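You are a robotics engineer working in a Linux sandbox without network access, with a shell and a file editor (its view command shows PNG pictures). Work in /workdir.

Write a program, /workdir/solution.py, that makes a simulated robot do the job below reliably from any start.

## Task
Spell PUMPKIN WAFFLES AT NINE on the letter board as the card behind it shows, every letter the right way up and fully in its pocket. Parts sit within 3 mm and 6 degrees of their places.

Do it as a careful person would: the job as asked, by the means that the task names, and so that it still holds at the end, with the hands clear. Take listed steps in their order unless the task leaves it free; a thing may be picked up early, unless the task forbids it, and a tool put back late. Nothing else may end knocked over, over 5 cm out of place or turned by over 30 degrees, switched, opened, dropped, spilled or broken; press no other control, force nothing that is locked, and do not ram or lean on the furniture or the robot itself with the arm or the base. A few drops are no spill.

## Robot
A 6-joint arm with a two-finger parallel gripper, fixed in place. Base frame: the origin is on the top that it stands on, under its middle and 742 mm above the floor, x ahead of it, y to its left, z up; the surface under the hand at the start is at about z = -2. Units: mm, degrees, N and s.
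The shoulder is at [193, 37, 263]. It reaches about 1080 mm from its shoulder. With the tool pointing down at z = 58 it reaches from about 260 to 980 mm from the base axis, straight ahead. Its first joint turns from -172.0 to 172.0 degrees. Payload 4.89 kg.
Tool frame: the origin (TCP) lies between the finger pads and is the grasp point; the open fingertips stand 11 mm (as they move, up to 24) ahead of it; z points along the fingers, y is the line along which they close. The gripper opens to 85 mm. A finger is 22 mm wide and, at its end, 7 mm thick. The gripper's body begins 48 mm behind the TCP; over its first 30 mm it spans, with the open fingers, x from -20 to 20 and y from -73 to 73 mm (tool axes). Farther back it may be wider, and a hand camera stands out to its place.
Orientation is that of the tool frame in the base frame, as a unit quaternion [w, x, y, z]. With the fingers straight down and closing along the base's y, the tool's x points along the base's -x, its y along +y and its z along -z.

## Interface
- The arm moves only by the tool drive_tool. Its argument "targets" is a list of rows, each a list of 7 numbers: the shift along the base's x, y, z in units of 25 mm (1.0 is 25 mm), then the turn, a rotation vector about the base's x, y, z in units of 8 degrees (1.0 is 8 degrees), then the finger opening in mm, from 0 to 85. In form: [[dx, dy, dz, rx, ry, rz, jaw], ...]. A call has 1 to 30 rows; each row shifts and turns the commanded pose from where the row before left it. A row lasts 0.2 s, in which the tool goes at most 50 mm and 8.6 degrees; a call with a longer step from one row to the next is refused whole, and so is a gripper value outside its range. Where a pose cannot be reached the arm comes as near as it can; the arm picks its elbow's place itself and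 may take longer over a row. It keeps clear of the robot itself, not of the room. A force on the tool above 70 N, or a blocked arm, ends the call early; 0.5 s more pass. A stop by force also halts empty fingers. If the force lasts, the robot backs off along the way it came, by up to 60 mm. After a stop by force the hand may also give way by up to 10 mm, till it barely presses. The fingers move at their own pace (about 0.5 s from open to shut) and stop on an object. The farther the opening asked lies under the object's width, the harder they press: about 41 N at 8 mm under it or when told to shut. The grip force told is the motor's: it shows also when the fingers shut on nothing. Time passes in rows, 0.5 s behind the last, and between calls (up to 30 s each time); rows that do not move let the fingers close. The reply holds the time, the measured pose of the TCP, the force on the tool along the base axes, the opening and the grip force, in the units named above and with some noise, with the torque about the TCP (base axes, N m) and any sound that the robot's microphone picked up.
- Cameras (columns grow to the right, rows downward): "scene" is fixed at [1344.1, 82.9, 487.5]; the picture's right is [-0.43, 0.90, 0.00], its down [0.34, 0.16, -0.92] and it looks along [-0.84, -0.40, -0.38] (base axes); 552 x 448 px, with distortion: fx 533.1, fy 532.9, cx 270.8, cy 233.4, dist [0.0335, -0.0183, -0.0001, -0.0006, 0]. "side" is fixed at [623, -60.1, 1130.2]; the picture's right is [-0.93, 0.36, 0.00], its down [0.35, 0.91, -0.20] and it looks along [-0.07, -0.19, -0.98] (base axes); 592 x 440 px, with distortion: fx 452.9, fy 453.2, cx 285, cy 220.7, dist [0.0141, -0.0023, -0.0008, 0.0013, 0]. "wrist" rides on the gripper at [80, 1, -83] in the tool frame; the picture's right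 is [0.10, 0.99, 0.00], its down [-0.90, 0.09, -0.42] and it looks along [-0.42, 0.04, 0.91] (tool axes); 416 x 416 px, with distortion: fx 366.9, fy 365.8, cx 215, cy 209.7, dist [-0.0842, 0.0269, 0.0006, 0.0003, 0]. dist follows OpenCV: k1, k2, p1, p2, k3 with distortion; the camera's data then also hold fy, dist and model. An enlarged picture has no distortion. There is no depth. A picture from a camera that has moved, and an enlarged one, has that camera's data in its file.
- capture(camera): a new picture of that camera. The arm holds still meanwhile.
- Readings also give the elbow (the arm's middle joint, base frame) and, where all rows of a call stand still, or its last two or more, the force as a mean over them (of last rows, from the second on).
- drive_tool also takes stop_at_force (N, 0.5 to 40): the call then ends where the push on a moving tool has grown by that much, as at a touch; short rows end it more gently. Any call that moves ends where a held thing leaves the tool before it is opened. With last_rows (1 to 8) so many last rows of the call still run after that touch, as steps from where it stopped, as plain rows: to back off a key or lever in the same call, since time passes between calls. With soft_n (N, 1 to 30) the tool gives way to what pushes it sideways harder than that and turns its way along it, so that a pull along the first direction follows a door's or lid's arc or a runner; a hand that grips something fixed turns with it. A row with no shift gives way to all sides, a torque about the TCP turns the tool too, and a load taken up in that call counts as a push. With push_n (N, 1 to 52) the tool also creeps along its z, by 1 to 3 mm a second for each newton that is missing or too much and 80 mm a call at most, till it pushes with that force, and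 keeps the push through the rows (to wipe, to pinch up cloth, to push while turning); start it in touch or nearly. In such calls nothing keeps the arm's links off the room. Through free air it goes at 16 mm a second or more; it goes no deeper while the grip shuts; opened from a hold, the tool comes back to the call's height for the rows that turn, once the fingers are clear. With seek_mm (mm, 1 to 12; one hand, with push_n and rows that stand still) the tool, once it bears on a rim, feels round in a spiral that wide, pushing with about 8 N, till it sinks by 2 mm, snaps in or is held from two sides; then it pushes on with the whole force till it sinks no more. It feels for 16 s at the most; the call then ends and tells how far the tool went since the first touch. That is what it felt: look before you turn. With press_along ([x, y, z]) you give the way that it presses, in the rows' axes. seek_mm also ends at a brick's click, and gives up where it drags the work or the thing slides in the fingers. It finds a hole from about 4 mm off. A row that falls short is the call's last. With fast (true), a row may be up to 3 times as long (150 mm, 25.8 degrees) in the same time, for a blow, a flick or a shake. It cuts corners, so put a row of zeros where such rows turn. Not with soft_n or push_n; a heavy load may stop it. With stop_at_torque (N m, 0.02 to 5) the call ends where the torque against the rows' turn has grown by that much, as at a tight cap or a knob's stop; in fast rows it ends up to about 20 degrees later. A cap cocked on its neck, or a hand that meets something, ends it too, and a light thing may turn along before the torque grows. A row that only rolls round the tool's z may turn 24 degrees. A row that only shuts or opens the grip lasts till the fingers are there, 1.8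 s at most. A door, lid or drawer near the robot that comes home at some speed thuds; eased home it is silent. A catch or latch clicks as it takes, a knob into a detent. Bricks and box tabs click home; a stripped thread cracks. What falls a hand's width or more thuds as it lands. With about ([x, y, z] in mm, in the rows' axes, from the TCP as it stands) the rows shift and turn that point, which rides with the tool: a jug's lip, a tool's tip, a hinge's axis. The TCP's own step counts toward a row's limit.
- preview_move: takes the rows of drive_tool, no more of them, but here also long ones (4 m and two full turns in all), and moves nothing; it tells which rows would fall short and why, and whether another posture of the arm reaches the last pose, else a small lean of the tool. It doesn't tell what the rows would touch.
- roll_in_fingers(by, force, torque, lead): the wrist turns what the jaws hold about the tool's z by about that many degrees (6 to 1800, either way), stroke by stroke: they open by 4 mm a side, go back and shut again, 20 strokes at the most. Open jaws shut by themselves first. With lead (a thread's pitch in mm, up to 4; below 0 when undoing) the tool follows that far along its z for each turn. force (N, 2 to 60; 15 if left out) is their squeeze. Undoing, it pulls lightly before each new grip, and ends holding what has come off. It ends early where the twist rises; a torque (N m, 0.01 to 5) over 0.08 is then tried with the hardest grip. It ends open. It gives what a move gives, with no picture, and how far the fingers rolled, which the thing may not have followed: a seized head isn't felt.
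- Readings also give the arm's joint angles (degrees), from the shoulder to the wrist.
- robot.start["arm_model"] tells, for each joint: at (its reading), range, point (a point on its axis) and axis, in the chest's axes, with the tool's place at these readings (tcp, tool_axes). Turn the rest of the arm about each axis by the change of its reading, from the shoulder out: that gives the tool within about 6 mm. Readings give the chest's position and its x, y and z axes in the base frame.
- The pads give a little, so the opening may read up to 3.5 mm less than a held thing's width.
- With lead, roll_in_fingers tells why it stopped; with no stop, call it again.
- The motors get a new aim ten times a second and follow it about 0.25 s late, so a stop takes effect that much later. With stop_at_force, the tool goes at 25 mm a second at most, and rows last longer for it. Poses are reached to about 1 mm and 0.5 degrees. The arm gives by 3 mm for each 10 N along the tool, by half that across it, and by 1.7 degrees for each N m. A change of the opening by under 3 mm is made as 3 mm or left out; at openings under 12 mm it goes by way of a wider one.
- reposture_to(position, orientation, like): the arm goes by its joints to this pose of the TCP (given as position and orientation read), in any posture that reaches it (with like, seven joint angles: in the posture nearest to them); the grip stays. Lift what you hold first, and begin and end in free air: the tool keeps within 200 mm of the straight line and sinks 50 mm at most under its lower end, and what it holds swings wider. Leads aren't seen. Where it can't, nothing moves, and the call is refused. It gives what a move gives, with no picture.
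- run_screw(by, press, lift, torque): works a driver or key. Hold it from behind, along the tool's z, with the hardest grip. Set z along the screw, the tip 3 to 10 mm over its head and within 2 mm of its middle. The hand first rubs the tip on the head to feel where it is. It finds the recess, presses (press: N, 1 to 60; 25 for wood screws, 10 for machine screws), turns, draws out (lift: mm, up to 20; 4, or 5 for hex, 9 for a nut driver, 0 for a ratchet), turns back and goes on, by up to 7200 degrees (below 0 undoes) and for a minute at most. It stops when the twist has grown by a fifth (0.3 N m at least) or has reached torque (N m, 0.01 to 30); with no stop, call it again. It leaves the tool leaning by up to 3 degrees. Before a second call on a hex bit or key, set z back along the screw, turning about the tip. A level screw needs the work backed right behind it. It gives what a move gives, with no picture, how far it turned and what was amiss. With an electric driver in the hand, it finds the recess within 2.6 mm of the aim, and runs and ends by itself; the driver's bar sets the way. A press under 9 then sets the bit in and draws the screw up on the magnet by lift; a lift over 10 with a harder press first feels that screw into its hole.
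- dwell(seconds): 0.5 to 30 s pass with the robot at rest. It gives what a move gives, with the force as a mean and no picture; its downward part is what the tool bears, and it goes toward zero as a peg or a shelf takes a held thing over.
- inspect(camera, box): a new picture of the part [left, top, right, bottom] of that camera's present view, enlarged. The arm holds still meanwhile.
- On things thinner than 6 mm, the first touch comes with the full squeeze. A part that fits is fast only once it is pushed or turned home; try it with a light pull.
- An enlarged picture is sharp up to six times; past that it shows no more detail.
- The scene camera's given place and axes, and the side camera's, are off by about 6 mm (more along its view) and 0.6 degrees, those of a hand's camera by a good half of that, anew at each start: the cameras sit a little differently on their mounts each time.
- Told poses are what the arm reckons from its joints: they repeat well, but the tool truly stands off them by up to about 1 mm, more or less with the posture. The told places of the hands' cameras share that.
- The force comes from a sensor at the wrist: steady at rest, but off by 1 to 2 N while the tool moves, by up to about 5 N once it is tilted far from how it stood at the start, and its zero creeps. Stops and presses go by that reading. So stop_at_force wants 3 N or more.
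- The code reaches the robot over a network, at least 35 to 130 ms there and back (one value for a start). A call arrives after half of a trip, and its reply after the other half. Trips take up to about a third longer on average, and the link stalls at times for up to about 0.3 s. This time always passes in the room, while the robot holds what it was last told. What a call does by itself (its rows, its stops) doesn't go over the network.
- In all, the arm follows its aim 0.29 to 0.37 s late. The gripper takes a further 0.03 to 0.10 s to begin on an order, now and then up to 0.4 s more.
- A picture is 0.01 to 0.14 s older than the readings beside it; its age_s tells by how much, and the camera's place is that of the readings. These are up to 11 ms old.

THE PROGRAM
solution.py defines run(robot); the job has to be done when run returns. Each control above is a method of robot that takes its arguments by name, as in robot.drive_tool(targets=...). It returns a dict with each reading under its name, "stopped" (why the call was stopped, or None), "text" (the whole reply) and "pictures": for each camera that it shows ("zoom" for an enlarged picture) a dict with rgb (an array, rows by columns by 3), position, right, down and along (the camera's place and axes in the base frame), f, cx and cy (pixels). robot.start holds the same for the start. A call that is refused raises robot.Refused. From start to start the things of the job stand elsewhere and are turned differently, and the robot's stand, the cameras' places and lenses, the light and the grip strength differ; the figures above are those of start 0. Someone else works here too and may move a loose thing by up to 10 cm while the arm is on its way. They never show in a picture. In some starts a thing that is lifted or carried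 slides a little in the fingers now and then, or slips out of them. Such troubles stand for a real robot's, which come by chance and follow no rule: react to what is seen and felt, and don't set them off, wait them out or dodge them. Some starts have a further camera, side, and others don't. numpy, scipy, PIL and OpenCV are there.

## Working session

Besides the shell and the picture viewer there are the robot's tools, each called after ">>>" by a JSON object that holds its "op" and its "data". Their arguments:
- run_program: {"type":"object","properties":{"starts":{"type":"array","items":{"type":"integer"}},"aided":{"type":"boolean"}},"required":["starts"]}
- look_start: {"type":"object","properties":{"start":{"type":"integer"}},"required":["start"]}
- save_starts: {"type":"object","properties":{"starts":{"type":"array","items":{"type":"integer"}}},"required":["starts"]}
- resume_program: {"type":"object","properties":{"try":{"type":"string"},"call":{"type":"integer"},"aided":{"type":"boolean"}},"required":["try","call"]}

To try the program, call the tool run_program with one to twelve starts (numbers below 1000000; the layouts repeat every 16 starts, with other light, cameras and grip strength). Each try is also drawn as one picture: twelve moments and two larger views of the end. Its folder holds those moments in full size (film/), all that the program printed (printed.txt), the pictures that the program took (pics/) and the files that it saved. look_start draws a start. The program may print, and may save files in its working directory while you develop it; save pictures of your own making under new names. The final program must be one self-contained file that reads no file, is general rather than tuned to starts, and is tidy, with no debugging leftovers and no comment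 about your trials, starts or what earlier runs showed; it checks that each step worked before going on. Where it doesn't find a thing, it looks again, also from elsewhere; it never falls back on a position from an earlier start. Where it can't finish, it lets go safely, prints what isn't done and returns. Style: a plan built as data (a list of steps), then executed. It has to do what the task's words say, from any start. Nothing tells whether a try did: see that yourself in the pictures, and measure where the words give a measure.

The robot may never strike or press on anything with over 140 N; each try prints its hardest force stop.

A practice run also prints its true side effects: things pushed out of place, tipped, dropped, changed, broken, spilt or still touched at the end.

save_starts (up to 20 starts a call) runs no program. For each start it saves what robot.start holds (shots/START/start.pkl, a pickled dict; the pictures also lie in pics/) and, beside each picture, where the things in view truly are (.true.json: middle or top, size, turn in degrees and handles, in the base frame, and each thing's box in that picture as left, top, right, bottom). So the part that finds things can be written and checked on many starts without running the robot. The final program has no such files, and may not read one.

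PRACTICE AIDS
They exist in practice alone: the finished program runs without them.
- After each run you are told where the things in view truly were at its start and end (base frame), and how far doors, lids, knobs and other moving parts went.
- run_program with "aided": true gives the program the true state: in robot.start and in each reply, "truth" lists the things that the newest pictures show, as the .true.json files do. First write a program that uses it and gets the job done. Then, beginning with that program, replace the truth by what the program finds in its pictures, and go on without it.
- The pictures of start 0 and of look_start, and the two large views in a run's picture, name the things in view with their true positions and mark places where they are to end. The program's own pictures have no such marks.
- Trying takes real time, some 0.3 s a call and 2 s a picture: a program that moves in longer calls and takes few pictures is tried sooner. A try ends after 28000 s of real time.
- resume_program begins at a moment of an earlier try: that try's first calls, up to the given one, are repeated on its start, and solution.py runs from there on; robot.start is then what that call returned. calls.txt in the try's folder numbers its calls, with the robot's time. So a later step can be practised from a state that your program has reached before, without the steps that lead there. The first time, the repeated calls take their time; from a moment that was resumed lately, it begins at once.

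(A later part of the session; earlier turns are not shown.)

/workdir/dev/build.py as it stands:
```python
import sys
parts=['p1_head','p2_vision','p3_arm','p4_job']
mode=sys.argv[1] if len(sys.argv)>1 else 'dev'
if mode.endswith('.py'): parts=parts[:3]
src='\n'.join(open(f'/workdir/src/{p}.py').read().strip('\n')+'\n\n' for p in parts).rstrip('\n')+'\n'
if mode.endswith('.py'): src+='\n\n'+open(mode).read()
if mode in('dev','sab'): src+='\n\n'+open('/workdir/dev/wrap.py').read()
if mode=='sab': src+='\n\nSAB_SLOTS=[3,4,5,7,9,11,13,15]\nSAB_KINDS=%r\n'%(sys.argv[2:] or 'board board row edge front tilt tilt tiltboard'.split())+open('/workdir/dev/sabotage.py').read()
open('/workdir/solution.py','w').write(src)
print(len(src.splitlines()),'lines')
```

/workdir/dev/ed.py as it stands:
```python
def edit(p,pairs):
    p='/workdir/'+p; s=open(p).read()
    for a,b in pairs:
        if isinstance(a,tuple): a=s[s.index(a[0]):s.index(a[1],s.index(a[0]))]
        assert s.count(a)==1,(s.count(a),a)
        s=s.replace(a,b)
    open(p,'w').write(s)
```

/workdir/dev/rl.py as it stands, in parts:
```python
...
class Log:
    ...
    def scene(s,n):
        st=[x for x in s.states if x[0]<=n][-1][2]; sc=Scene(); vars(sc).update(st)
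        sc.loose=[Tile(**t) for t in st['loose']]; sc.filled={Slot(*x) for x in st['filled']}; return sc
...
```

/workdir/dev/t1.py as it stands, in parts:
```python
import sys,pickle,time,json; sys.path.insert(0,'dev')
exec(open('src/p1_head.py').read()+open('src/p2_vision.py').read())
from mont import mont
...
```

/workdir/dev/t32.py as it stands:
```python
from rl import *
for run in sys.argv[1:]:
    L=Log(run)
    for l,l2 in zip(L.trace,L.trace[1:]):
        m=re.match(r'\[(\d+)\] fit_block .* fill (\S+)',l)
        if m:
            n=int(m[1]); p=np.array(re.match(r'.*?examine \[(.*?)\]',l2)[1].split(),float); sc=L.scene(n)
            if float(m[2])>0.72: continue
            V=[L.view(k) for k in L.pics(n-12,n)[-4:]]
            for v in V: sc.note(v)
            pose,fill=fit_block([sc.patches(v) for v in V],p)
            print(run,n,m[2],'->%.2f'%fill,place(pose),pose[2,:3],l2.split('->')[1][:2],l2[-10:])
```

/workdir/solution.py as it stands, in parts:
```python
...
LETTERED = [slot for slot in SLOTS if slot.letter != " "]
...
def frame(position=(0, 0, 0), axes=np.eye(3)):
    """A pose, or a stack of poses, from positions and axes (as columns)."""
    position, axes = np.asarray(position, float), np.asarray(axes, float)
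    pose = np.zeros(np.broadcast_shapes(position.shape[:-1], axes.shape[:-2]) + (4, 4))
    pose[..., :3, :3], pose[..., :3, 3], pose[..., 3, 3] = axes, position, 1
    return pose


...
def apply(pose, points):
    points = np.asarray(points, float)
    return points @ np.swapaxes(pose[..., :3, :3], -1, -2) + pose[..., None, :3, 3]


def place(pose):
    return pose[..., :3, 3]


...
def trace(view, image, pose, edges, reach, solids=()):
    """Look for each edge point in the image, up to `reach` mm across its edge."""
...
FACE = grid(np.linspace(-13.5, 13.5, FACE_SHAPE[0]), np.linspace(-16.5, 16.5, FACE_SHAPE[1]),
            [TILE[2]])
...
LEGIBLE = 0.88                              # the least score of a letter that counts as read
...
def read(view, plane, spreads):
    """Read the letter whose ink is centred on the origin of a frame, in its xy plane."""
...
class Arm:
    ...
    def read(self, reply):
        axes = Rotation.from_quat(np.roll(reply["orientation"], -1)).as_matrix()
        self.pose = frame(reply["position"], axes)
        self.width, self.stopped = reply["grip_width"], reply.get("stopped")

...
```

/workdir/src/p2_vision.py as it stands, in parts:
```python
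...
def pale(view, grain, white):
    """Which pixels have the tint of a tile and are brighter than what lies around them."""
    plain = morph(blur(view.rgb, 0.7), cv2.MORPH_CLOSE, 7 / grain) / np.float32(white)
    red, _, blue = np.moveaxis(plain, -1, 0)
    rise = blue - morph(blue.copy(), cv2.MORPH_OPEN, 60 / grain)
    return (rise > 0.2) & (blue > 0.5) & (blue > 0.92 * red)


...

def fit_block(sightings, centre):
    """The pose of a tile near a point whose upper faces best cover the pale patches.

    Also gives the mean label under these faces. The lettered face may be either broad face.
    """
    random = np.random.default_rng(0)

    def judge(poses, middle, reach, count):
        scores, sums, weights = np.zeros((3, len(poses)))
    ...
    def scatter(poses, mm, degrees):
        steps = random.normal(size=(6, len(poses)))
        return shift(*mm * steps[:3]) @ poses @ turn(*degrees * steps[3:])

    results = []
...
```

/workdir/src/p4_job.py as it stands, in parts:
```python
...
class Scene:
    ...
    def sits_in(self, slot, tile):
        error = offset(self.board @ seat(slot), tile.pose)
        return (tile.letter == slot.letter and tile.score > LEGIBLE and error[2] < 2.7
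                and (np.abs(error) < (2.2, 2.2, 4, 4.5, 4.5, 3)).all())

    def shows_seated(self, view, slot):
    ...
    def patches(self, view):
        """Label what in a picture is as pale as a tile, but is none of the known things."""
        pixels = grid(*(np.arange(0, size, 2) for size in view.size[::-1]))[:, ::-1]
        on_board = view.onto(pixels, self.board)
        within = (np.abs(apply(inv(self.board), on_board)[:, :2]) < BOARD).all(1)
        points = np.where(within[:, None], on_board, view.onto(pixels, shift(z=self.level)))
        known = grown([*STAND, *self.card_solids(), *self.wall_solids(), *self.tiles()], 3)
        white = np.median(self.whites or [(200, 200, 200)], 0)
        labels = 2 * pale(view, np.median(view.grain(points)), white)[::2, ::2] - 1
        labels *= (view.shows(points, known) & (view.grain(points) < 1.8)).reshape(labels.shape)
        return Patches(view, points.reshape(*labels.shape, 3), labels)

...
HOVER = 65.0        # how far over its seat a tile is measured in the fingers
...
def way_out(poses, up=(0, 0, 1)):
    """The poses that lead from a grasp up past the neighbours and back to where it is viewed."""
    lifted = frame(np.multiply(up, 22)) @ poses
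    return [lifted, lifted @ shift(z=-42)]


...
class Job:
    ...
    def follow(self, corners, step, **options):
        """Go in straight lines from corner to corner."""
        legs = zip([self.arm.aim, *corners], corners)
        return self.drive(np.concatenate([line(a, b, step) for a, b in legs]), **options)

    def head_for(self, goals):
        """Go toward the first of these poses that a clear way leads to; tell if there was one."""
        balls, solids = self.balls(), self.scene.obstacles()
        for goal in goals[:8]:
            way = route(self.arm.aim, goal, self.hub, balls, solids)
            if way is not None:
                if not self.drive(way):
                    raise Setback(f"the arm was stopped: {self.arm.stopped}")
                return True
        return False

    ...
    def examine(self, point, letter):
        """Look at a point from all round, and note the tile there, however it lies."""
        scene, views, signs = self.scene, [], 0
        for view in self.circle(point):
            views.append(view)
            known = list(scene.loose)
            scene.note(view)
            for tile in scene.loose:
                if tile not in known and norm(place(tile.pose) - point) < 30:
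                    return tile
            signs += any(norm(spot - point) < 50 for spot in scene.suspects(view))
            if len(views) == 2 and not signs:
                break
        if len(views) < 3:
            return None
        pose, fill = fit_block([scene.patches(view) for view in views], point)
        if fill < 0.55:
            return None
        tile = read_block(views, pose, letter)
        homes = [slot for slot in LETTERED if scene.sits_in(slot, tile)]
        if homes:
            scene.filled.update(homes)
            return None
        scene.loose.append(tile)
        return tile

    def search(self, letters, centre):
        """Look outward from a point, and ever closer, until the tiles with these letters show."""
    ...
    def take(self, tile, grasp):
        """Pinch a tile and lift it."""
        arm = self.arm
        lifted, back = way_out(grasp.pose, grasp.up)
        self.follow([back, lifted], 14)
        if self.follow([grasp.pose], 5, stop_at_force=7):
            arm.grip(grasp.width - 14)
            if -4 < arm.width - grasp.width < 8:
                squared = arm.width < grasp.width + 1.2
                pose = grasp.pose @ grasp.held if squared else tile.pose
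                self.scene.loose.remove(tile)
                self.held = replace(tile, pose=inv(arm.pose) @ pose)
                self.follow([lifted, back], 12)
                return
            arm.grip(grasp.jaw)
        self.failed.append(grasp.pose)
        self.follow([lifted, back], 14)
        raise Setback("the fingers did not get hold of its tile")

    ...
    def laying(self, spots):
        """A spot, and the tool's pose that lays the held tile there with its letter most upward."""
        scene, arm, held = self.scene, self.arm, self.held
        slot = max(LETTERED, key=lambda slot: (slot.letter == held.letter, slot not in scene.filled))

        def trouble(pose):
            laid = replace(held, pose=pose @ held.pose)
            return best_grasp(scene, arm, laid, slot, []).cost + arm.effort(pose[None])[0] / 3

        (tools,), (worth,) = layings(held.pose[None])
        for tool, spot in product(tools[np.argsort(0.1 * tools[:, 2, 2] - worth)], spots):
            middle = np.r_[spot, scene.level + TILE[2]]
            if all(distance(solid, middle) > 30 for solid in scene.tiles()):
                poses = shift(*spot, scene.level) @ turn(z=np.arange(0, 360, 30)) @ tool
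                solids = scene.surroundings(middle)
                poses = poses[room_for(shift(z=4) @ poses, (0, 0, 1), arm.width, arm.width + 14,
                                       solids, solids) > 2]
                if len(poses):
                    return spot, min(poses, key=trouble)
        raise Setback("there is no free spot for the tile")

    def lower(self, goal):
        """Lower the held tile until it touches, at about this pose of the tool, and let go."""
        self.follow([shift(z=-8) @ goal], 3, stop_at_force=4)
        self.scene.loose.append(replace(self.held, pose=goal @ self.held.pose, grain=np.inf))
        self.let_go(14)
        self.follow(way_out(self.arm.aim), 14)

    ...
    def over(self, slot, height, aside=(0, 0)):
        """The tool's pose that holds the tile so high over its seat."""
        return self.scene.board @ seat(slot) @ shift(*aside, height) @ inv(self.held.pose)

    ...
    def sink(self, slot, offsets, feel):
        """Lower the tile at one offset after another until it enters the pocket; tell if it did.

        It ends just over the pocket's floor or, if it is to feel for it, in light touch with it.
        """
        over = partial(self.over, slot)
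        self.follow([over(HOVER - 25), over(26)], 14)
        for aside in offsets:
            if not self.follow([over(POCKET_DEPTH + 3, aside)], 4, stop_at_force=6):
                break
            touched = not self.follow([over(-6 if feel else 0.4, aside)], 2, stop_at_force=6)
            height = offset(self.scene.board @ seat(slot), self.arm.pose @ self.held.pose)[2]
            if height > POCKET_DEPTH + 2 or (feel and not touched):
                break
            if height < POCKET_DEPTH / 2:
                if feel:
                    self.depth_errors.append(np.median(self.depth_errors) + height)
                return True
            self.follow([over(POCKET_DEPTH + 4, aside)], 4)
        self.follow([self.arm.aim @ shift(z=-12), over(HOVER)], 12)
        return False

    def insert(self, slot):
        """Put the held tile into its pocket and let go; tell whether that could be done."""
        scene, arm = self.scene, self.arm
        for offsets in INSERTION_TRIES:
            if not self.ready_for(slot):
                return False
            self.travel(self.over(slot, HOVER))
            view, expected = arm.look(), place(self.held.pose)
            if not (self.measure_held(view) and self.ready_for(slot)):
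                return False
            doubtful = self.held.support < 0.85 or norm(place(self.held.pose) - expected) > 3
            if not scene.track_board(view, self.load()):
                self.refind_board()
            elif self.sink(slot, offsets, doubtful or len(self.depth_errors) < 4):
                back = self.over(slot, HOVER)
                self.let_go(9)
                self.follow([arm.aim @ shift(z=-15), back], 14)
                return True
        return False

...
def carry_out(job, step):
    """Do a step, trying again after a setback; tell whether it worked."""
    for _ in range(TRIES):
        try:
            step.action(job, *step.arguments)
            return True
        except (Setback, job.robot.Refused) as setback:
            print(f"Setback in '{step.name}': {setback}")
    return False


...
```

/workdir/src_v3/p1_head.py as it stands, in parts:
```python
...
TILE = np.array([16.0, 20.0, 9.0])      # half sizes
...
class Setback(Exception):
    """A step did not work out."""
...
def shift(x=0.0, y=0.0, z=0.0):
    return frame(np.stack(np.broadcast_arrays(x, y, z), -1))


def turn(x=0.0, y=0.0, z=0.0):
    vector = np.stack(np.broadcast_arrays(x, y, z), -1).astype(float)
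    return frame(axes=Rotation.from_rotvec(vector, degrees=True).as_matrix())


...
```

```bash
cd /workdir/dev && python3 - <<'E'
from ed import edit
edit('src/p2_vision.py',[
('(blue > 0.92 * red)','(blue > 0.93 * red)'),
('def fit_block(sightings, centre):','def fit_block(sightings, centre, level):'),
('''        return shift(*mm * steps[:3]) @ poses @ turn(*degrees * steps[3:])
''','''        poses = shift(*mm * steps[:3]) @ poses @ turn(*degrees * steps[3:])
        poses[:, 2, 3] = np.maximum(poses[:, 2, 3], level - 1 + np.abs(poses[:, 2, :3]) @ TILE)
        return poses
'''),
])
edit('src/p4_job.py',[
('np.median(self.whites or [(200, 200, 200)], 0)','np.percentile(self.whites or [(200, 200, 200)], 15, 0)'),
('for view in views], point)','for view in views], point, scene.level)'),
('''    def head_for(self, goals):''','''    def leave(self, corners, step):
        """Go away from the work by way of these corners, going on after a passing stop."""
        if not any(self.follow(corners, step) for _ in range(2)):
            raise Setback(f"the arm was stopped: {self.arm.stopped}")

    def head_for(self, goals):'''),
('''                self.follow([lifted, back], 12)''','''                self.leave([lifted, back], 12)'''),
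('''        self.follow([lifted, back], 14)''','''        self.leave([lifted, back], 14)'''),
('''self.follow(way_out(self.arm.aim), 14)''','''self.leave(way_out(self.arm.aim), 14)'''),
('''self.follow([self.arm.aim @ shift(z=-12), over(HOVER)], 12)''','''self.leave([self.arm.aim @ shift(z=-12), over(HOVER)], 12)'''),
('''self.follow([arm.aim @ shift(z=-15), back], 14)''','''self.leave([arm.aim @ shift(z=-15), back], 14)'''),
])
edit('dev/t32.py',[('for v in V],p)','for v in V],p,sc.level)')])
E
(timeout 560 python3 t32.py 19_12 18_11 18_10 18_16 > /tmp/a.txt &  timeout 560 python3 t32.py 18_12 > /tmp/b.txt; timeout 300 python3 t28.py > /tmp/c.txt; wait); cat /tmp/a.txt; awk 'NR%2==0' /tmp/b.txt; cut -c1-150 /tmp/c.txt
```

```text
19_12 166 0.39 ->0.84 [ 580.62 -441.11    1.98] [-0.03 -0.02  1.  ]  N 2] -> None
19_12 216 0.43 ->0.90 [ 580.28 -441.57    2.71] [-0.04 -0.02  1.  ]  N 2] -> None
19_12 420 0.70 ->0.85 [ 411.53 -247.82   13.04] [0.02 1.   0.08]  L score 0.94
19_12 594 0.53 ->0.85 [ 580.63 -440.85    1.51] [-0.02 -0.01  1.  ]  N 2] -> None
19_12 646 0.57 ->0.86 [ 579.15 -441.57    1.77] [0.02 0.02 1.  ]  I score 0.00
19_12 660 0.21 ->0.87 [ 579.33 -440.94    2.41] [0.02 0.05 1.  ]  N 2] -> None
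19_12 709 0.49 ->0.88 [ 580.2  -441.02    2.17] [ 0.02 -0.03  1.  ]  N 2] -> None
19_12 779 0.57 ->0.90 [ 580.01 -440.7     1.65] [ 0.02 -0.01  1.  ]  I score 0.00
19_12 787 0.63 ->0.87 [ 579.88 -441.53    1.5 ] [0.02 0.   1.  ]  I score 0.00
19_12 804 0.24 ->0.84 [ 569.94 -440.62    1.98] [-0.01 -0.01  1.  ]  N 9] -> None
19_12 814 0.21 ->0.85 [ 569.41 -440.38    1.79] [-0.01  0.03  1.  ]  N 2] -> None
19_12 863 0.44 ->0.88 [ 569.26 -440.02    1.72] [-0.01  0.02  1.  ]  N 2] -> None
18_11 141 0.66 ->0.83 [ 372.02 -208.14   12.39] [-1.    0.04  0.01]  K score 0.94
18_11 149 0.66 ->0.84 [ 371.95 -208.08   12.26] [-1.    0.01  0.01]  K score 0.94
18_11 305 0.56 ->0.75 [449.86  38.85  16.68] [ 0.01  1.   -0.1 ]  F score 1.00
18_11 587 0.56 ->0.73 [ 414.66 -380.42   16.11] [-0.02  1.    0.01]  T score 0.99
18_11 749 0.00 ->0.00 [ 451.52 -154.94   25.89] [0.1  0.05 0.99]  N 5] -> None
18_11 841 0.00 ->0.00 [ 452.97 -149.42   26.58] [-0.16  0.11  0.98]  N  ] -> None
18_10 179 0.64 ->0.78 [ 384.33 -256.98   15.75] [ 0.02  1.   -0.  ]  K score 0.00
18_10 226 0.72 ->0.86 [ 593.37 -216.04   11.89] [-1.    0.01  0.03]  I score 0.92
18_10 254 0.71 ->0.84 [ 568.82 -260.92   11.6 ] [-1.   -0.    0.02]  I score 0.96
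18_10 262 0.71 ->0.81 [ 569.8  -260.35   12.22] [-1.   -0.03 -0.02]  I score 0.90
18_10 534 0.71 ->0.96 [489.54   1.44  70.27] [-0.21 -0.11  0.97]  L score 0.97
18_10 562 0.67 ->0.76 [415.9  230.86  12.6 ] [-1.    0.05 -0.02]  L score 0.98
18_10 621 0.72 ->0.85 [ 579.23 -132.21   59.9 ] [-0.63 -0.3  -0.72]  S score 0.00
18_10 649 0.70 ->0.78 [ 748.28 -203.82   12.15] [-1.   -0.02  0.  ]  S score 0.97
18_10 737 0.69 ->0.75 [ 365.91 -233.95   12.41] [-1.   -0.02  0.03]  T score 0.99
18_16 140 0.65 ->0.77 [ 401.01 -127.     14.22] [-1.    0.03 -0.09]  P score 0.96
18_16 281 0.65 ->0.72 [ 433.9  -128.77   13.18] [-1.    0.01  0.05]  W score 0.99
18_16 429 0.60 ->0.73 [ 522.97 -136.66   17.14] [-0.01  1.   -0.03]  L score 0.96
18_12 145 0.57 ->0.78 [471.76  -0.84   9.2 ] [-1.    0.02 -0.03]  P score 0.00
18_12 174 0.56 ->0.79 [414.49 -35.47   9.61] [-1.   -0.03  0.06]  P score 0.98
18_12 192 0.56 ->0.80 [412.85 -36.07   9.07] [-1.   -0.01 -0.04]  P score 0.97
18_12 210 0.53 ->0.80 [413.89 -36.46   8.88] [-1.   -0.01 -0.03]  N 6] -> None
18_12 270 0.57 ->0.77 [413.56 -34.66   9.19] [-1.    0.01  0.04]  P score 0.00
18_12 312 0.56 ->0.77 [473.49  41.78   9.29] [-1.   -0.   -0.09]  P score 0.97
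18_12 408 0.55 ->0.82 [511.27 -10.11   8.67] [-1.    0.   -0.02]  N 1] -> None
18_12 470 0.59 ->0.83 [511.68  -8.96   9.31] [-1.    0.01  0.06]  I score 0.00
18_12 499 0.58 ->0.83 [517.58  38.26   9.  ] [-1.   -0.   -0.02]  I score 0.00
18_12 543 0.72 ->0.89 [473.59   0.05   1.7 ] [-0. -0.  1.]  I score 0.00
18_12 574 0.54 ->0.78 [452.93  20.79  13.13] [0.02 1.   0.04]  N 6] -> None
18_12 634 0.00 ->0.00 [ 630.87 -265.31   30.19] [-0.04  0.98  0.2 ]  N 6] -> None
18_12 734 0.65 ->0.87 [ 387.31 -188.79    9.19] [-1.   -0.04 -0.  ]  W score 0.95
18_12 764 0.66 ->0.79 [441.73  13.44  13.95] [-0.97 -0.19  0.15]  W score 0.93
18_12 794 0.72 ->0.88 [436.38   8.86  41.82] [-0. -0.  1.]  W score 0.99
18_12 882 0.59 ->0.79 [ 370.91 -160.8    13.63] [-0.01  0.99  0.14]  L score 0.00
18_12 981 0.57 ->0.78 [ 602.57 -519.67   13.29] [0.01 1.   0.01]  S score 0.96
18_12 1049 0.62 ->0.79 [ 432.95 -362.48    1.96] [ 0.02 -0.01  1.  ]  T score 0.00
18_12 1119 0.49 ->0.71 [453.69  12.09  13.22] [ 0.    1.   -0.05]  N 9] -> None
18_12 1247 0.56 ->0.79 [454.56  15.72  13.58] [-0.01  1.    0.09]  I score 0.00
18_12 1265 0.56 ->0.79 [453.67  17.01  13.62] [-0.    0.99  0.15]  I score 0.00
18_12 1283 0.53 ->0.77 [454.14  13.13  12.53] [-0.  1.  0.]  N 6] -> None
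16_10 35 35 [] fp 1 [(26, 440, -89)]
14_11 52 52 [] fp 0 []
15_13 48 48 [] fp 0 []
15_14 59 59 [] fp 5 [(22, 430, -202), (22, 521, -295), (26, 564, -323), (26, 450, -218)]
15_15 44 47 [(22, 'T'), (41, 'A'), (43, 'I')] fp 3 [(39, 155, 55), (43, 417, -311), (45, 391, -487)]
15_19 60 60 [] fp 6 [(22, 517, -203), (26, 703, -181), (26, 623, -191), (36, 689, -189)]
15_20 57 57 [] fp 3 [(26, 358, -567), (26, 334, -481), (26, 306, -358)]
15_21 51 59 [(20, 'A'), (22, 'T'), (26, 'A'), (26, 'T'), (35, 'A'), (39, 'A')] fp 1 [(45, 154, 72)]
15_23 39 39 [] fp 4 [(18, 448, -219), (22, 433, -195), (37, 471, -147), (45, 215, -3)]
15_25 57 57 [] fp 2 [(22, 387, -249), (26, 546, -409)]
15_26 50 53 [(40, 'T'), (40, 'E'), (44, 'U')] fp 4 [(18, 514, -178), (22, 428, -72), (26, 539, -195), (26, 460, -107)]
```

```bash
cd /workdir && python3 dev/build.py sab path path board tilt edge row tiltboard front
```

```text
1921 lines
```

>>> {"op": "run_program", "data": {"starts": [12,21,33,40]}}

```text
start 12: the program ran to its end; ended at 1022 s after 576 calls; force stops 0; side effects: none; picture: runs/020_start12/film.png
truly, at the start (base frame, mm): letter p tile middle [496.0, 112.0, 3.0], turned -66.0 degrees; letter u tile middle [775.0, -224.0, 3.0], turned -59.0 degrees; letter m tile middle [719.0, -418.0, 3.0], turned 166.0 degrees; letter p tile middle [385.0, -325.0, 3.0], turned -131.0 degrees; letter k tile middle [443.0, 175.0, 3.0], turned -146.0 degrees; letter i tile middle [397.0, 82.0, 3.0], turned 84.0 degrees; letter n tile middle [755.0, -684.0, 3.0], turned 151.0 degrees; letter w tile middle [626.0, -454.0, 3.0], turned -42.0 degrees; letter a tile middle [370.0, 170.0, 3.0], turned -79.0 degrees; letter f tile middle [438.0, -499.0, 3.0], turned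 -176.0 degrees; letter f tile middle [338.0, 46.0, 3.0], turned -57.0 degrees; letter l tile middle [358.0, -147.0, 3.0], turned -112.0 degrees; letter e tile middle [862.0, -425.0, 3.0], turned 34.0 degrees; letter s tile middle [926.0, -432.0, 3.0], turned 27.0 degrees; letter a tile middle [334.0, -262.0, 3.0], turned 28.0 degrees; letter t tile middle [291.0, 102.0, 3.0], turned 148.0 degrees
truly, at the end (base frame, mm): letter p tile middle [597.0, -128.0, 60.0], turned -82.0 degrees; letter u tile middle [603.0, -166.0, 60.0], turned -82.0 degrees; letter m tile middle [608.0, -204.0, 61.0], turned -82.0 degrees; letter p tile middle [613.0, -242.0, 61.0], turned -82.0 degrees; letter k tile middle [618.0, -279.0, 60.0], turned -82.0 degrees; letter i tile middle [623.0, -316.0, 60.0], turned -82.0 degrees; letter n tile middle [493.0, -334.0, 33.0], turned -82.0 degrees; letter w tile middle [533.0, -137.0, 47.0], turned -82.0 degrees; letter a tile middle [468.0, -146.0, 33.0], turned -82.0 degrees; letter f tile middle [543.0, -213.0, 47.0], turned -82.0 degrees; letter f tile middle [548.0, -250.0, 47.0], turned -82.0 degrees; letter l tile middle [553.0, -287.0, 47.0], turned -82.0 degrees; letter e tile middle [498.0, -371.0, 33.0], turned -82.0 degrees; letter s tile middle [563.0, -363.0, 47.0], turned -82.0 degrees; letter a tile middle [538.0, -174.0, 47.0], turned -82.0 degrees; letter t tile middle [473.0, -184.0, 33.0], turned -82.0 degrees
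Setback in 'put P in row 1, pocket 4': the P slipped out of the fingers
Setback in 'put K in row 1, pocket 5': the K slipped out of the fingers
Setback in 'put I in row 1, pocket 6': the I slipped out of the fingers
Setback in 'put W in row 2, pocket 1': the W slipped out of the fingers
Setback in 'put W in row 2, pocket 1': the fingers did not get hold of its tile
Setback in 'put F in row 2, pocket 3': the F slipped out of the fingers
Setback in 'put L in row 2, pocket 5': the L slipped out of the fingers
Setback in 'put S in row 2, pocket 7': the S slipped out of the fingers
Setback in 'put T in row 3, pocket 2': the T slipped out of the fingers
Done.

start 21: the program ran to its end; ended at 1042 s after 582 calls; force stops 0; side effects: none; picture: runs/020_start21/film.png
truly, at the start (base frame, mm): letter p tile middle [262.0, 269.0, 2.0], turned -16.0 degrees; letter u tile middle [780.0, -262.0, 2.0], turned -110.0 degrees; letter m tile middle [755.0, -185.0, 2.0], turned -121.0 degrees; letter p tile middle [581.0, -355.0, 2.0], turned -82.0 degrees; letter k tile middle [376.0, 104.0, 2.0], turned 107.0 degrees; letter i tile middle [971.0, -142.0, 2.0], turned 35.0 degrees; letter n tile middle [338.0, 35.0, 2.0], turned 92.0 degrees; letter w tile middle [631.0, 11.0, 2.0], turned -100.0 degrees; letter a tile middle [486.0, -292.0, 2.0], turned -41.0 degrees; letter f tile middle [509.0, 244.0, 2.0], turned -136.0 degrees; letter f tile middle [180.0, -112.0, 2.0], turned 136.0 degrees; letter l tile middle [877.0, -197.0, 2.0], turned 23.0 degrees; letter e tile middle [783.0, -108.0, 2.0], turned 24.0 degrees; letter s tile middle [413.0, -345.0, 2.0], turned -103.0 degrees; letter a tile middle [717.0, -47.0, 2.0], turned -91.0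 degrees; letter t tile middle [406.0, -237.0, 2.0], turned 56.0 degrees
truly, at the end (base frame, mm): letter p tile middle [567.0, -74.0, 60.0], turned -38.0 degrees; letter u tile middle [507.0, -27.0, 60.0], turned -38.0 degrees; letter m tile middle [538.0, -51.0, 60.0], turned -38.0 degrees; letter p tile middle [477.0, -4.0, 60.0], turned -38.0 degrees; letter k tile middle [598.0, -97.0, 60.0], turned -38.0 degrees; letter i tile middle [517.0, -201.0, 32.0], turned -38.0 degrees; letter n tile middle [547.0, -224.0, 32.0], turned -38.0 degrees; letter w tile middle [437.0, -56.0, 46.0], turned -38.0 degrees; letter a tile middle [397.0, -108.0, 32.0], turned -38.0 degrees; letter f tile middle [497.0, -102.0, 46.0], turned -38.0 degrees; letter f tile middle [527.0, -125.0, 46.0], turned -38.0 degrees; letter l tile middle [557.0, -149.0, 46.0], turned -38.0 degrees; letter e tile middle [587.0, -172.0, 46.0], turned -38.0 degrees; letter s tile middle [617.0, -195.0, 46.0], turned -38.0 degrees; letter a tile middle [467.0, -79.0, 46.0], turned -38.0 degrees; letter t tile middle [428.0, -131.0, 32.0], turned -38.0 degrees
Setback in 'put U in row 1, pocket 2': the fingers did not get hold of its tile
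Setback in 'put P in row 1, pocket 4': the P slipped out of the fingers
Setback in 'put K in row 1, pocket 5': the K slipped out of the fingers
Setback in 'put I in row 1, pocket 6': the I slipped out of the fingers
Setback in 'put W in row 2, pocket 1': the W slipped out of the fingers
Setback in 'put F in row 2, pocket 3': the F slipped out of the fingers
Setback in 'put L in row 2, pocket 5': the L slipped out of the fingers
Setback in 'put S in row 2, pocket 7': the S slipped out of the fingers
Setback in 'put T in row 3, pocket 2': the T slipped out of the fingers
Done.

start 33: the program ran to its end; ended at 1358 s after 709 calls; force stops 0; side effects: none; picture: runs/020_start33/film.png
truly, at the start (base frame, mm): letter p tile middle [784.0, -220.0, 2.0], turned -138.0 degrees; letter u tile middle [276.0, -63.0, 2.0], turned 24.0 degrees; letter m tile middle [870.0, -143.0, 2.0], turned -105.0 degrees; letter p tile middle [730.0, -522.0, 2.0], turned -81.0 degrees; letter k tile middle [786.0, -309.0, 2.0], turned -2.0 degrees; letter i tile middle [414.0, 182.0, 2.0], turned 41.0 degrees; letter n tile middle [566.0, 115.0, 2.0], turned -40.0 degrees; letter w tile middle [605.0, -429.0, 2.0], turned -164.0 degrees; letter a tile middle [493.0, -354.0, 2.0], turned 26.0 degrees; letter f tile middle [381.0, 66.0, 2.0], turned -60.0 degrees; letter f tile middle [950.0, -174.0, 2.0], turned 174.0 degrees; letter l tile middle [365.0, 301.0, 2.0], turned -20.0 degrees; letter e tile middle [850.0, -259.0, 2.0], turned -131.0 degrees; letter s tile middle [318.0, 227.0, 2.0], turned -35.0 degrees; letter a tile middle [336.0, 135.0, 2.0], turned -120.0 degrees; letter t tile middle [620.0, -508.0, 2.0], turned 51.0 degrees
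truly, at the end (base frame, mm): letter p tile middle [599.0, -64.0, 60.0], turned -47.0 degrees; letter u tile middle [547.0, -9.0, 60.0], turned -46.0 degrees; letter m tile middle [573.0, -36.0, 60.0], turned -47.0 degrees; letter p tile middle [521.0, 19.0, 60.0], turned -47.0 degrees; letter k tile middle [626.0, -92.0, 60.0], turned -47.0 degrees; letter i tile middle [530.0, -181.0, 32.0], turned -47.0 degrees; letter n tile middle [556.0, -209.0, 32.0], turned -47.0 degrees; letter w tile middle [474.0, -26.0, 46.0], turned -47.0 degrees; letter a tile middle [426.0, -71.0, 32.0], turned -47.0 degrees; letter f tile middle [525.0, -81.0, 46.0], turned -47.0 degrees; letter f tile middle [552.0, -109.0, 46.0], turned -47.0 degrees; letter l tile middle [578.0, -136.0, 46.0], turned -47.0 degrees; letter e tile middle [604.0, -164.0, 46.0], turned -47.0 degrees; letter s tile middle [630.0, -191.0, 46.0], turned -47.0 degrees; letter a tile middle [499.0, -53.0, 46.0], turned -47.0 degrees; letter t tile middle [451.0, -98.0, 32.0], turned -47.0 degrees
Setback in 'put P in row 1, pocket 4': the P slipped out of the fingers
Setback in 'put K in row 1, pocket 5': the K slipped out of the fingers
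Setback in 'put I in row 1, pocket 6': the I slipped out of the fingers
Setback in 'put W in row 2, pocket 1': the W slipped out of the fingers
Setback in 'put F in row 2, pocket 3': the F slipped out of the fingers
Setback in 'put L in row 2, pocket 5': the L slipped out of the fingers
Setback in 'put S in row 2, pocket 7': the S slipped out of the fingers
Setback in 'put T in row 3, pocket 2': the T slipped out of the fingers
Done.

start 40: the program ran to its end; ended at 1022 s after 562 calls; force stops 0; side effects: none; picture: runs/020_start40/film.png
truly, at the start (base frame, mm): letter p tile middle [392.0, 221.0, 4.0], turned 101.0 degrees; letter u tile middle [331.0, -327.0, 4.0], turned 83.0 degrees; letter m tile middle [300.0, 162.0, 4.0], turned -126.0 degrees; letter p tile middle [653.0, -455.0, 4.0], turned 37.0 degrees; letter k tile middle [667.0, -514.0, 4.0], turned 100.0 degrees; letter i tile middle [869.0, -546.0, 4.0], turned 60.0 degrees; letter n tile middle [409.0, 49.0, 4.0], turned 148.0 degrees; letter w tile middle [592.0, -11.0, 4.0], turned -118.0 degrees; letter a tile middle [844.0, -359.0, 4.0], turned 174.0 degrees; letter f tile middle [757.0, -651.0, 4.0], turned 152.0 degrees; letter f tile middle [771.0, -338.0, 4.0], turned 174.0 degrees; letter l tile middle [444.0, -350.0, 4.0], turned -94.0 degrees; letter e tile middle [341.0, -183.0, 4.0], turned -156.0 degrees; letter s tile middle [908.0, -302.0, 4.0], turned -119.0 degrees; letter a tile middle [298.0, -104.0, 4.0], turned -50.0 degrees; letter t tile middle [525.0, 46.0, 4.0], turned -44.0 degrees
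truly, at the end (base frame, mm): letter p tile middle [605.0, -154.0, 62.0], turned -30.0 degrees; letter u tile middle [540.0, -116.0, 62.0], turned -30.0 degrees; letter m tile middle [573.0, -135.0, 62.0], turned -30.0 degrees; letter p tile middle [507.0, -96.0, 62.0], turned -30.0 degrees; letter k tile middle [638.0, -174.0, 62.0], turned -30.0 degrees; letter i tile middle [572.0, -287.0, 34.0], turned -30.0 degrees; letter n tile middle [703.0, -212.0, 62.0], turned -30.0 degrees; letter w tile middle [474.0, -153.0, 48.0], turned -30.0 degrees; letter a tile middle [507.0, -173.0, 48.0], turned -30.0 degrees; letter f tile middle [572.0, -211.0, 48.0], turned -30.0 degrees; letter f tile middle [539.0, -192.0, 48.0], turned -30.0 degrees; letter l tile middle [605.0, -230.0, 48.0], turned -30.0 degrees; letter e tile middle [637.0, -249.0, 48.0], turned -30.0 degrees; letter s tile middle [671.0, -268.0, 48.0], turned -30.0 degrees; letter a tile middle [440.0, -210.0, 34.0], turned -30.0 degrees; letter t tile middle [474.0, -230.0, 34.0], turned -30.0 degrees
Setback in 'put P in row 1, pocket 4': the P slipped out of the fingers
Setback in 'put K in row 1, pocket 5': the K slipped out of the fingers
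Setback in 'put I in row 1, pocket 6': the I slipped out of the fingers
Setback in 'put W in row 2, pocket 1': the W slipped out of the fingers
Setback in 'put F in row 2, pocket 3': the F slipped out of the fingers
Setback in 'put L in row 2, pocket 5': the L slipped out of the fingers
Setback in 'put S in row 2, pocket 7': the S slipped out of the fingers
Setback in 'put T in row 3, pocket 2': the T slipped out of the fingers
Done.
```

```bash
cd /workdir && grep "STEP put U" -A26 runs/020_start21/trace.txt | cut -c1-200; python3 dev/sm.py 20 | grep -v "examine\|slipped" | cut -c1-330
```

```text
[65] == STEP put U in row 1, pocket 2 cpu 20
[65] best_grasp U at [ 779.41 -261.14    2.09] -110 cost 2.3 jaw 56.0 tilt 0
[67] note AAEEFFIIKLMNNNOPRSTUW
[67] best_grasp U at [ 780.22 -262.5     2.09] -110 cost 2.1 jaw 56.0 tilt 0
[72] take RAISED the fingers did not get hold of its tile
[72] best_grasp U at [ 780.22 -262.5     2.09] -110 cost 8.6 jaw 56.0 tilt 10
[74] note AAEEFFIIKLMNNNOPRSTW
[76] note AAEEFFIIKLMNNNOPRSTUW
[76] suspects []
[78] note AAEEFFIIKLMNNNOPRSTUW
[78] suspects []
[78] examine [ 780.22 -262.5     2.09] -> None
[78] best_grasp U at [ 834.88 -248.49    2.09] -111 cost 2.5 jaw 56.0 tilt 0
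[80] note AAEEFFIIKLMNNNOPRSTUW
[80] best_grasp U at [ 833.89 -248.14    2.09] -112 cost 2.1 jaw 56.0 tilt 0
[84] take None
[86] measure_held True slid [ 0.31  0.03 -0.39 -0.01  0.82  0.01] at [-0.27 -0.32 22.19] score 0.96 sup 1.00
[86] track support 1.00 n 197 moved [-0.18  0.16  0.    0.03]
[88]    lowered [-0.22 -0.14 10.1 ]
[89]    reply: stopped in row 9: touch {} F [-0.3, 0.3, 1.2] w 40.0 t 166.5
[89]    lowered [ 0.21 -0.34  0.22]
[91] insert True
[92] shows_seated True U 0.99 [ 0.26  0.03  0.48 -0.3   0.87  0.03]
[92] == STEP put M in row 1, pocket 3 cpu 22
[92] best_grasp M at [ 755.77 -185.08    2.09] -121 cost 6.1 jaw 49.0 tilt 0
[94] note AAEEFFIIKLMNNNOPRSTW
[94] best_grasp M at [ 755.18 -185.12    2.09] -121 cost 6.2 jaw 49.0 tilt 0
## 020_start12 ['[26] calibrate n 8 level -6.76 tilt [11.96  0.07 -0.01] mount [-3.85 -0.44  3.04 -0.31 -0.02 -0.16] err 0.20'] ['card at [-94.   1.] score 0.161', 'card at [-102.     1.5] score 0.162']
  contacts 3 rim 0 seated z 0.19+-0.09 slid med [ 0.13  0.11 -0.52] big [array([ 0.27, -0.58, -0.56,  0.01,  2.2 ,  0.  ]), array([ -9.83,  -0.32, -12.17,  -0.11, -58.17,   0.11]), array([  3.27,   0.16,   0.4 ,  -0.  , -25.48,   0.29])]
  seated 40 mean [ 0.04 -0.22 -0.03 -0.17 -0.34  0.03] max [0.86 1.   1.96 0.75 1.61 0.44] set_down 4 notes 94 min track 0.78 cpu 95
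   [130] measure_held False slid [-0.  0. -0. -0. -0. -0.] at [ 7.11  0.24 19.62] score 0.00 sup 0.39
   [215] right_way_up flipped False
   [259] right_way_up flipped False
   [288] take RAISED the fingers did not get hold of its tile
   [515] right_way_up flipped False
   [530] right_way_up flipped False
   [545] right_way_up flipped False
## 020_start21 ['[26] calibrate n 8 level -6.91 tilt [12.04 -0.08  0.01] mount [ 0.23 -2.85  5.    0.32  0.08  0.4 ] err 0.18'] ['card at [-108.    -1.5] score 0.103', 'card at [-106.   -2.] score 0.100']
  contacts 3 rim 0 seated z 0.21+-0.05 slid med [ 0.59 -0.04 -0.77] big [array([ 0.73,  0.03, -2.37,  0.06,  0.78, -0.12]), array([ 1.14, -0.  ,  0.26,  0.2 ,  2.07, -0.29])]
  seated 40 mean [-0.11 -0.24 -0.36 -0.34  0.34 -0.03] max [0.66 0.83 1.38 1.52 2.32 0.48] set_down 4 notes 95 min track 0.87 cpu 95
   [72] take RAISED the fingers did not get hold of its tile
   [177] right_way_up flipped False
   [208] right_way_up flipped False
   [223] right_way_up flipped False
   [226] right_way_up flipped False
   [441] measure_held False slid [ 0. -0.  0.  0. -0.  0.] at [-1.96 -0.35 21.79] score 0.00 sup 0.54
   [461] measure_held False slid [ 0. -0.  0. -0. -0. -0.] at [-0.17 -0.23 22.26] score 0.78 sup 0.93
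   [521] right_way_up flipped False
   [536] right_way_up flipped False
   [551] right_way_up flipped False
## 020_start33 ['[26] calibrate n 8 level -6.74 tilt [11.97  0.11 -0.01] mount [ 1.15 -2.02  2.3  -0.35  0.31 -0.16] err 0.19'] ['card at [-92.    1.5] score 0.160', 'card at [-94.    1.5] score 0.159']
  contacts 5 rim 0 seated z 0.19+-0.47 slid med [ 0.12  0.02 -0.46] big [array([ 0.41, -0.49, -3.5 , -0.07,  0.61,  0.11]), array([-0.43,  1.23, -2.3 ,  0.01,  0.07, -0.02]), array([-0.76,  0.08, -4.38,  0.03, -0.45,  0.03]), array([ 0.17, -0.55, -2.77,  0.01,  0.59, -0.01]), array([-1.05, -0.22, -6.18,  0.03,  1.28, -0.02])]
  seated 40 mean [-0.08 -0.24  0.01 -0.17 -0.08  0.03] max [0.83 0.85 1.51 1.48 1.38 0.54] set_down 11 notes 125 min track 0.75 cpu 146
   [156] measure_held False slid [ 0.  0.  0. -0.  0.  0.] at [-0.02 -0.22 23.88] score 0.00 sup 0.76
   [176] measure_held False slid [ 0.  0.  0. -0.  0.  0.] at [-0.06 -0.18 22.57] score 0.20 sup 0.70
   [197] right_way_up flipped False
   [226] right_way_up flipped False
   [241] right_way_up flipped False
   [289] measure_held False slid [0. 0. 0. 0. 0. 0.] at [-7.86  0.38 19.38] score -0.00 sup 0.19
   [309] measure_held False slid [0. 0. 0. 0. 0. 0.] at [-2.87  0.05 25.58] score 0.83 sup 0.82
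   [586] measure_held False slid [-0.  0.  0. -0. -0.  0.] at [-8.2  -0.11 18.64] score -0.00 sup 0.32
   [606] measure_held False slid [ 0.  0.  0.  0.  0. -0.] at [-0.34  0.26 22.48] score 0.64 sup 0.84
   [627] right_way_up flipped False
   [630] right_way_up flipped False
   [645] right_way_up flipped False
   [648] right_way_up flipped False
   [663] right_way_up flipped False
   [676] right_way_up flipped False
## 020_start40 ['[26] calibrate n 8 level -5.12 tilt [11.95  0.11 -0.01] mount [-6.34 -0.69 -0.22  0.17 -0.03 -0.43] err 0.15'] ['card at [-94.   -0.5] score 0.157', 'card at [-90.    0.5] score 0.158']
  contacts 3 rim 0 seated z -0.17+-0.61 slid med [ 0.13 -0.21 -0.29] big [array([ 0.19, -0.37, -2.89,  0.03,  4.68,  0.22]), array([ 0.56, -0.22,  2.09,  0.06,  0.38, -0.04])]
  seated 40 mean [ 0.06 -0.34 -1.18 -0.03  0.02  0.17] max [0.96 1.2  3.4  1.31 1.89 0.77] set_down 5 notes 84 min track 0.74 cpu 94
   [170] right_way_up flipped False
   [199] right_way_up flipped False
   [214] right_way_up flipped False
   [366] measure_held False slid [ 0.  0.  0. -0. -0.  0.] at [-7.85 -0.3  18.43] score -0.00 sup 0.19
   [386] measure_held False slid [ 0.  0.  0.  0. -0. -0.] at [-0.21 -0.1  22.39] score 0.72 sup 0.96
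   [488] right_way_up flipped False
   [503] right_way_up flipped False
   [516] right_way_up flipped False
   [531] right_way_up flipped False
```

```bash
cd /workdir/dev && python3 - <<'E'
from ed import edit
edit('src/p4_job.py',[
('''        return (tile.letter == slot.letter and tile.score > LEGIBLE and error[2] < 2.7
                and (np.abs(error) < (2.2, 2.2, 4, 4.5, 4.5, 3)).all())
''','''        return (tile.letter == slot.letter and tile.score > LEGIBLE
                and (np.abs(error) < (2.2, 2.2, 1.5 + 3 * tile.grain, 4.5, 4.5, 3)).all())
'''),
('''        slot = max(LETTERED, key=lambda slot: (slot.letter == held.letter, slot not in scene.filled))
''','''        slot = max(LETTERED, key=lambda one: (one.letter == held.letter, one not in scene.filled))
'''),
('''except (Setback, job.robot.Refused) as setback:''','''except (Setback, job.robot.Refused, ValueError) as setback:'''),
])
E
cd .. && python3 dev/build.py final && awk 'length>100{print FILENAME": "FNR": "length}' solution.py; python3 -m pyflakes solution.py 2>&1 | head; python3 - <<'E'
import ast,re,collections
s=open('/workdir/solution.py').read(); t=ast.parse(s)
names=[n.name for n in ast.walk(t) if isinstance(n,(ast.FunctionDef,ast.ClassDef))]
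names+=[x.id for n in t.body if isinstance(n,ast.Assign) for tg in n.targets for x in ast.walk(tg) if isinstance(x,ast.Name)]
names+=[a.asname or a.name for n in t.body if isinstance(n,(ast.Import,ast.ImportFrom)) for a in n.names]
print('used once:',[n for n in set(names) if len(re.findall(r'\b'+n+r'\b',s))<2])
for f in ast.walk(t):
    if isinstance(f,ast.FunctionDef):
        st={x.id for x in ast.walk(f) if isinstance(x,ast.Name) and isinstance(x.ctx,ast.Store)}|{a.arg for a in f.args.args}
        ld={x.id for x in ast.walk(f) if isinstance(x,ast.Name) and isinstance(x.ctx,ast.Load)}
        if st-ld-{'_','self'}: print(f.name,st-ld)
print(re.findall(r'.*\b(?:open\(|pickle|truth|dbg|trial|start \d|earlier|debug).*',s))
E
grep -n -B3 -A2 "^# -----" solution.py | grep -c . ; grep -n "print(" solution.py
```

```text
1776 lines
python3.13: No module named pyflakes
used once: []
['            trials = (tool @ shift(x, 0, z) @ frame(place(held.pose)) @ turn(y=angle)', '            scores = likeness(sample(image, view.project(apply(trials, FACE))),', '            fits = [fit_tile(view, held.letter, trials[i], spreads, (3, 2, 1.2, 0.7, 0.7))']
90
1759:            print(f"Setback in '{step.name}': {setback}")
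1776:    print("Not done: " + "; ".join(step.name for step in undone) if undone else "Done.")
```

```bash
cd /workdir/dev && python3 - <<'E'
from ed import edit
edit('src/p4_job.py',[
('''            trials = (tool @ shift(x, 0, z) @ frame(place(held.pose)) @ turn(y=angle)
                      @ frame''','''            guesses = (tool @ shift(x, 0, z) @ frame(place(held.pose)) @ turn(y=angle)
                       @ frame'''),
('apply(trials, FACE)','apply(guesses, FACE)'),('trials[i]','guesses[i]')])
import glob,re,numpy as np
np.set_printoptions(suppress=True,precision=2)
H=[];C=[]
for f in sorted(glob.glob('../runs/0[12][04-9]_*/trace.txt')):
    T=open(f).read().splitlines()
    for a,b in zip(T,T[1:]):
        m=re.search(r'(?:shows|is)_seated True \w \S+ \[(.*?)\]',b)
        if m: (H if 'insert True' in a else C).append(np.array(m[1].split(),float))
for A in (H,C): A=np.abs(A); print(len(A),np.percentile(A,99,0),A.max(0))
E
cd .. && python3 dev/build.py final && cp solution.py dev/final_a.py
```

```text
500 [1.43 0.81 1.39 1.58 2.94 0.64] [1.81 0.92 2.49 2.8  3.95 0.82]
598 [1.39 1.53 2.65 3.6  3.65 0.68] [1.72 1.92 3.4  3.95 3.89 0.99]
1776 lines
```

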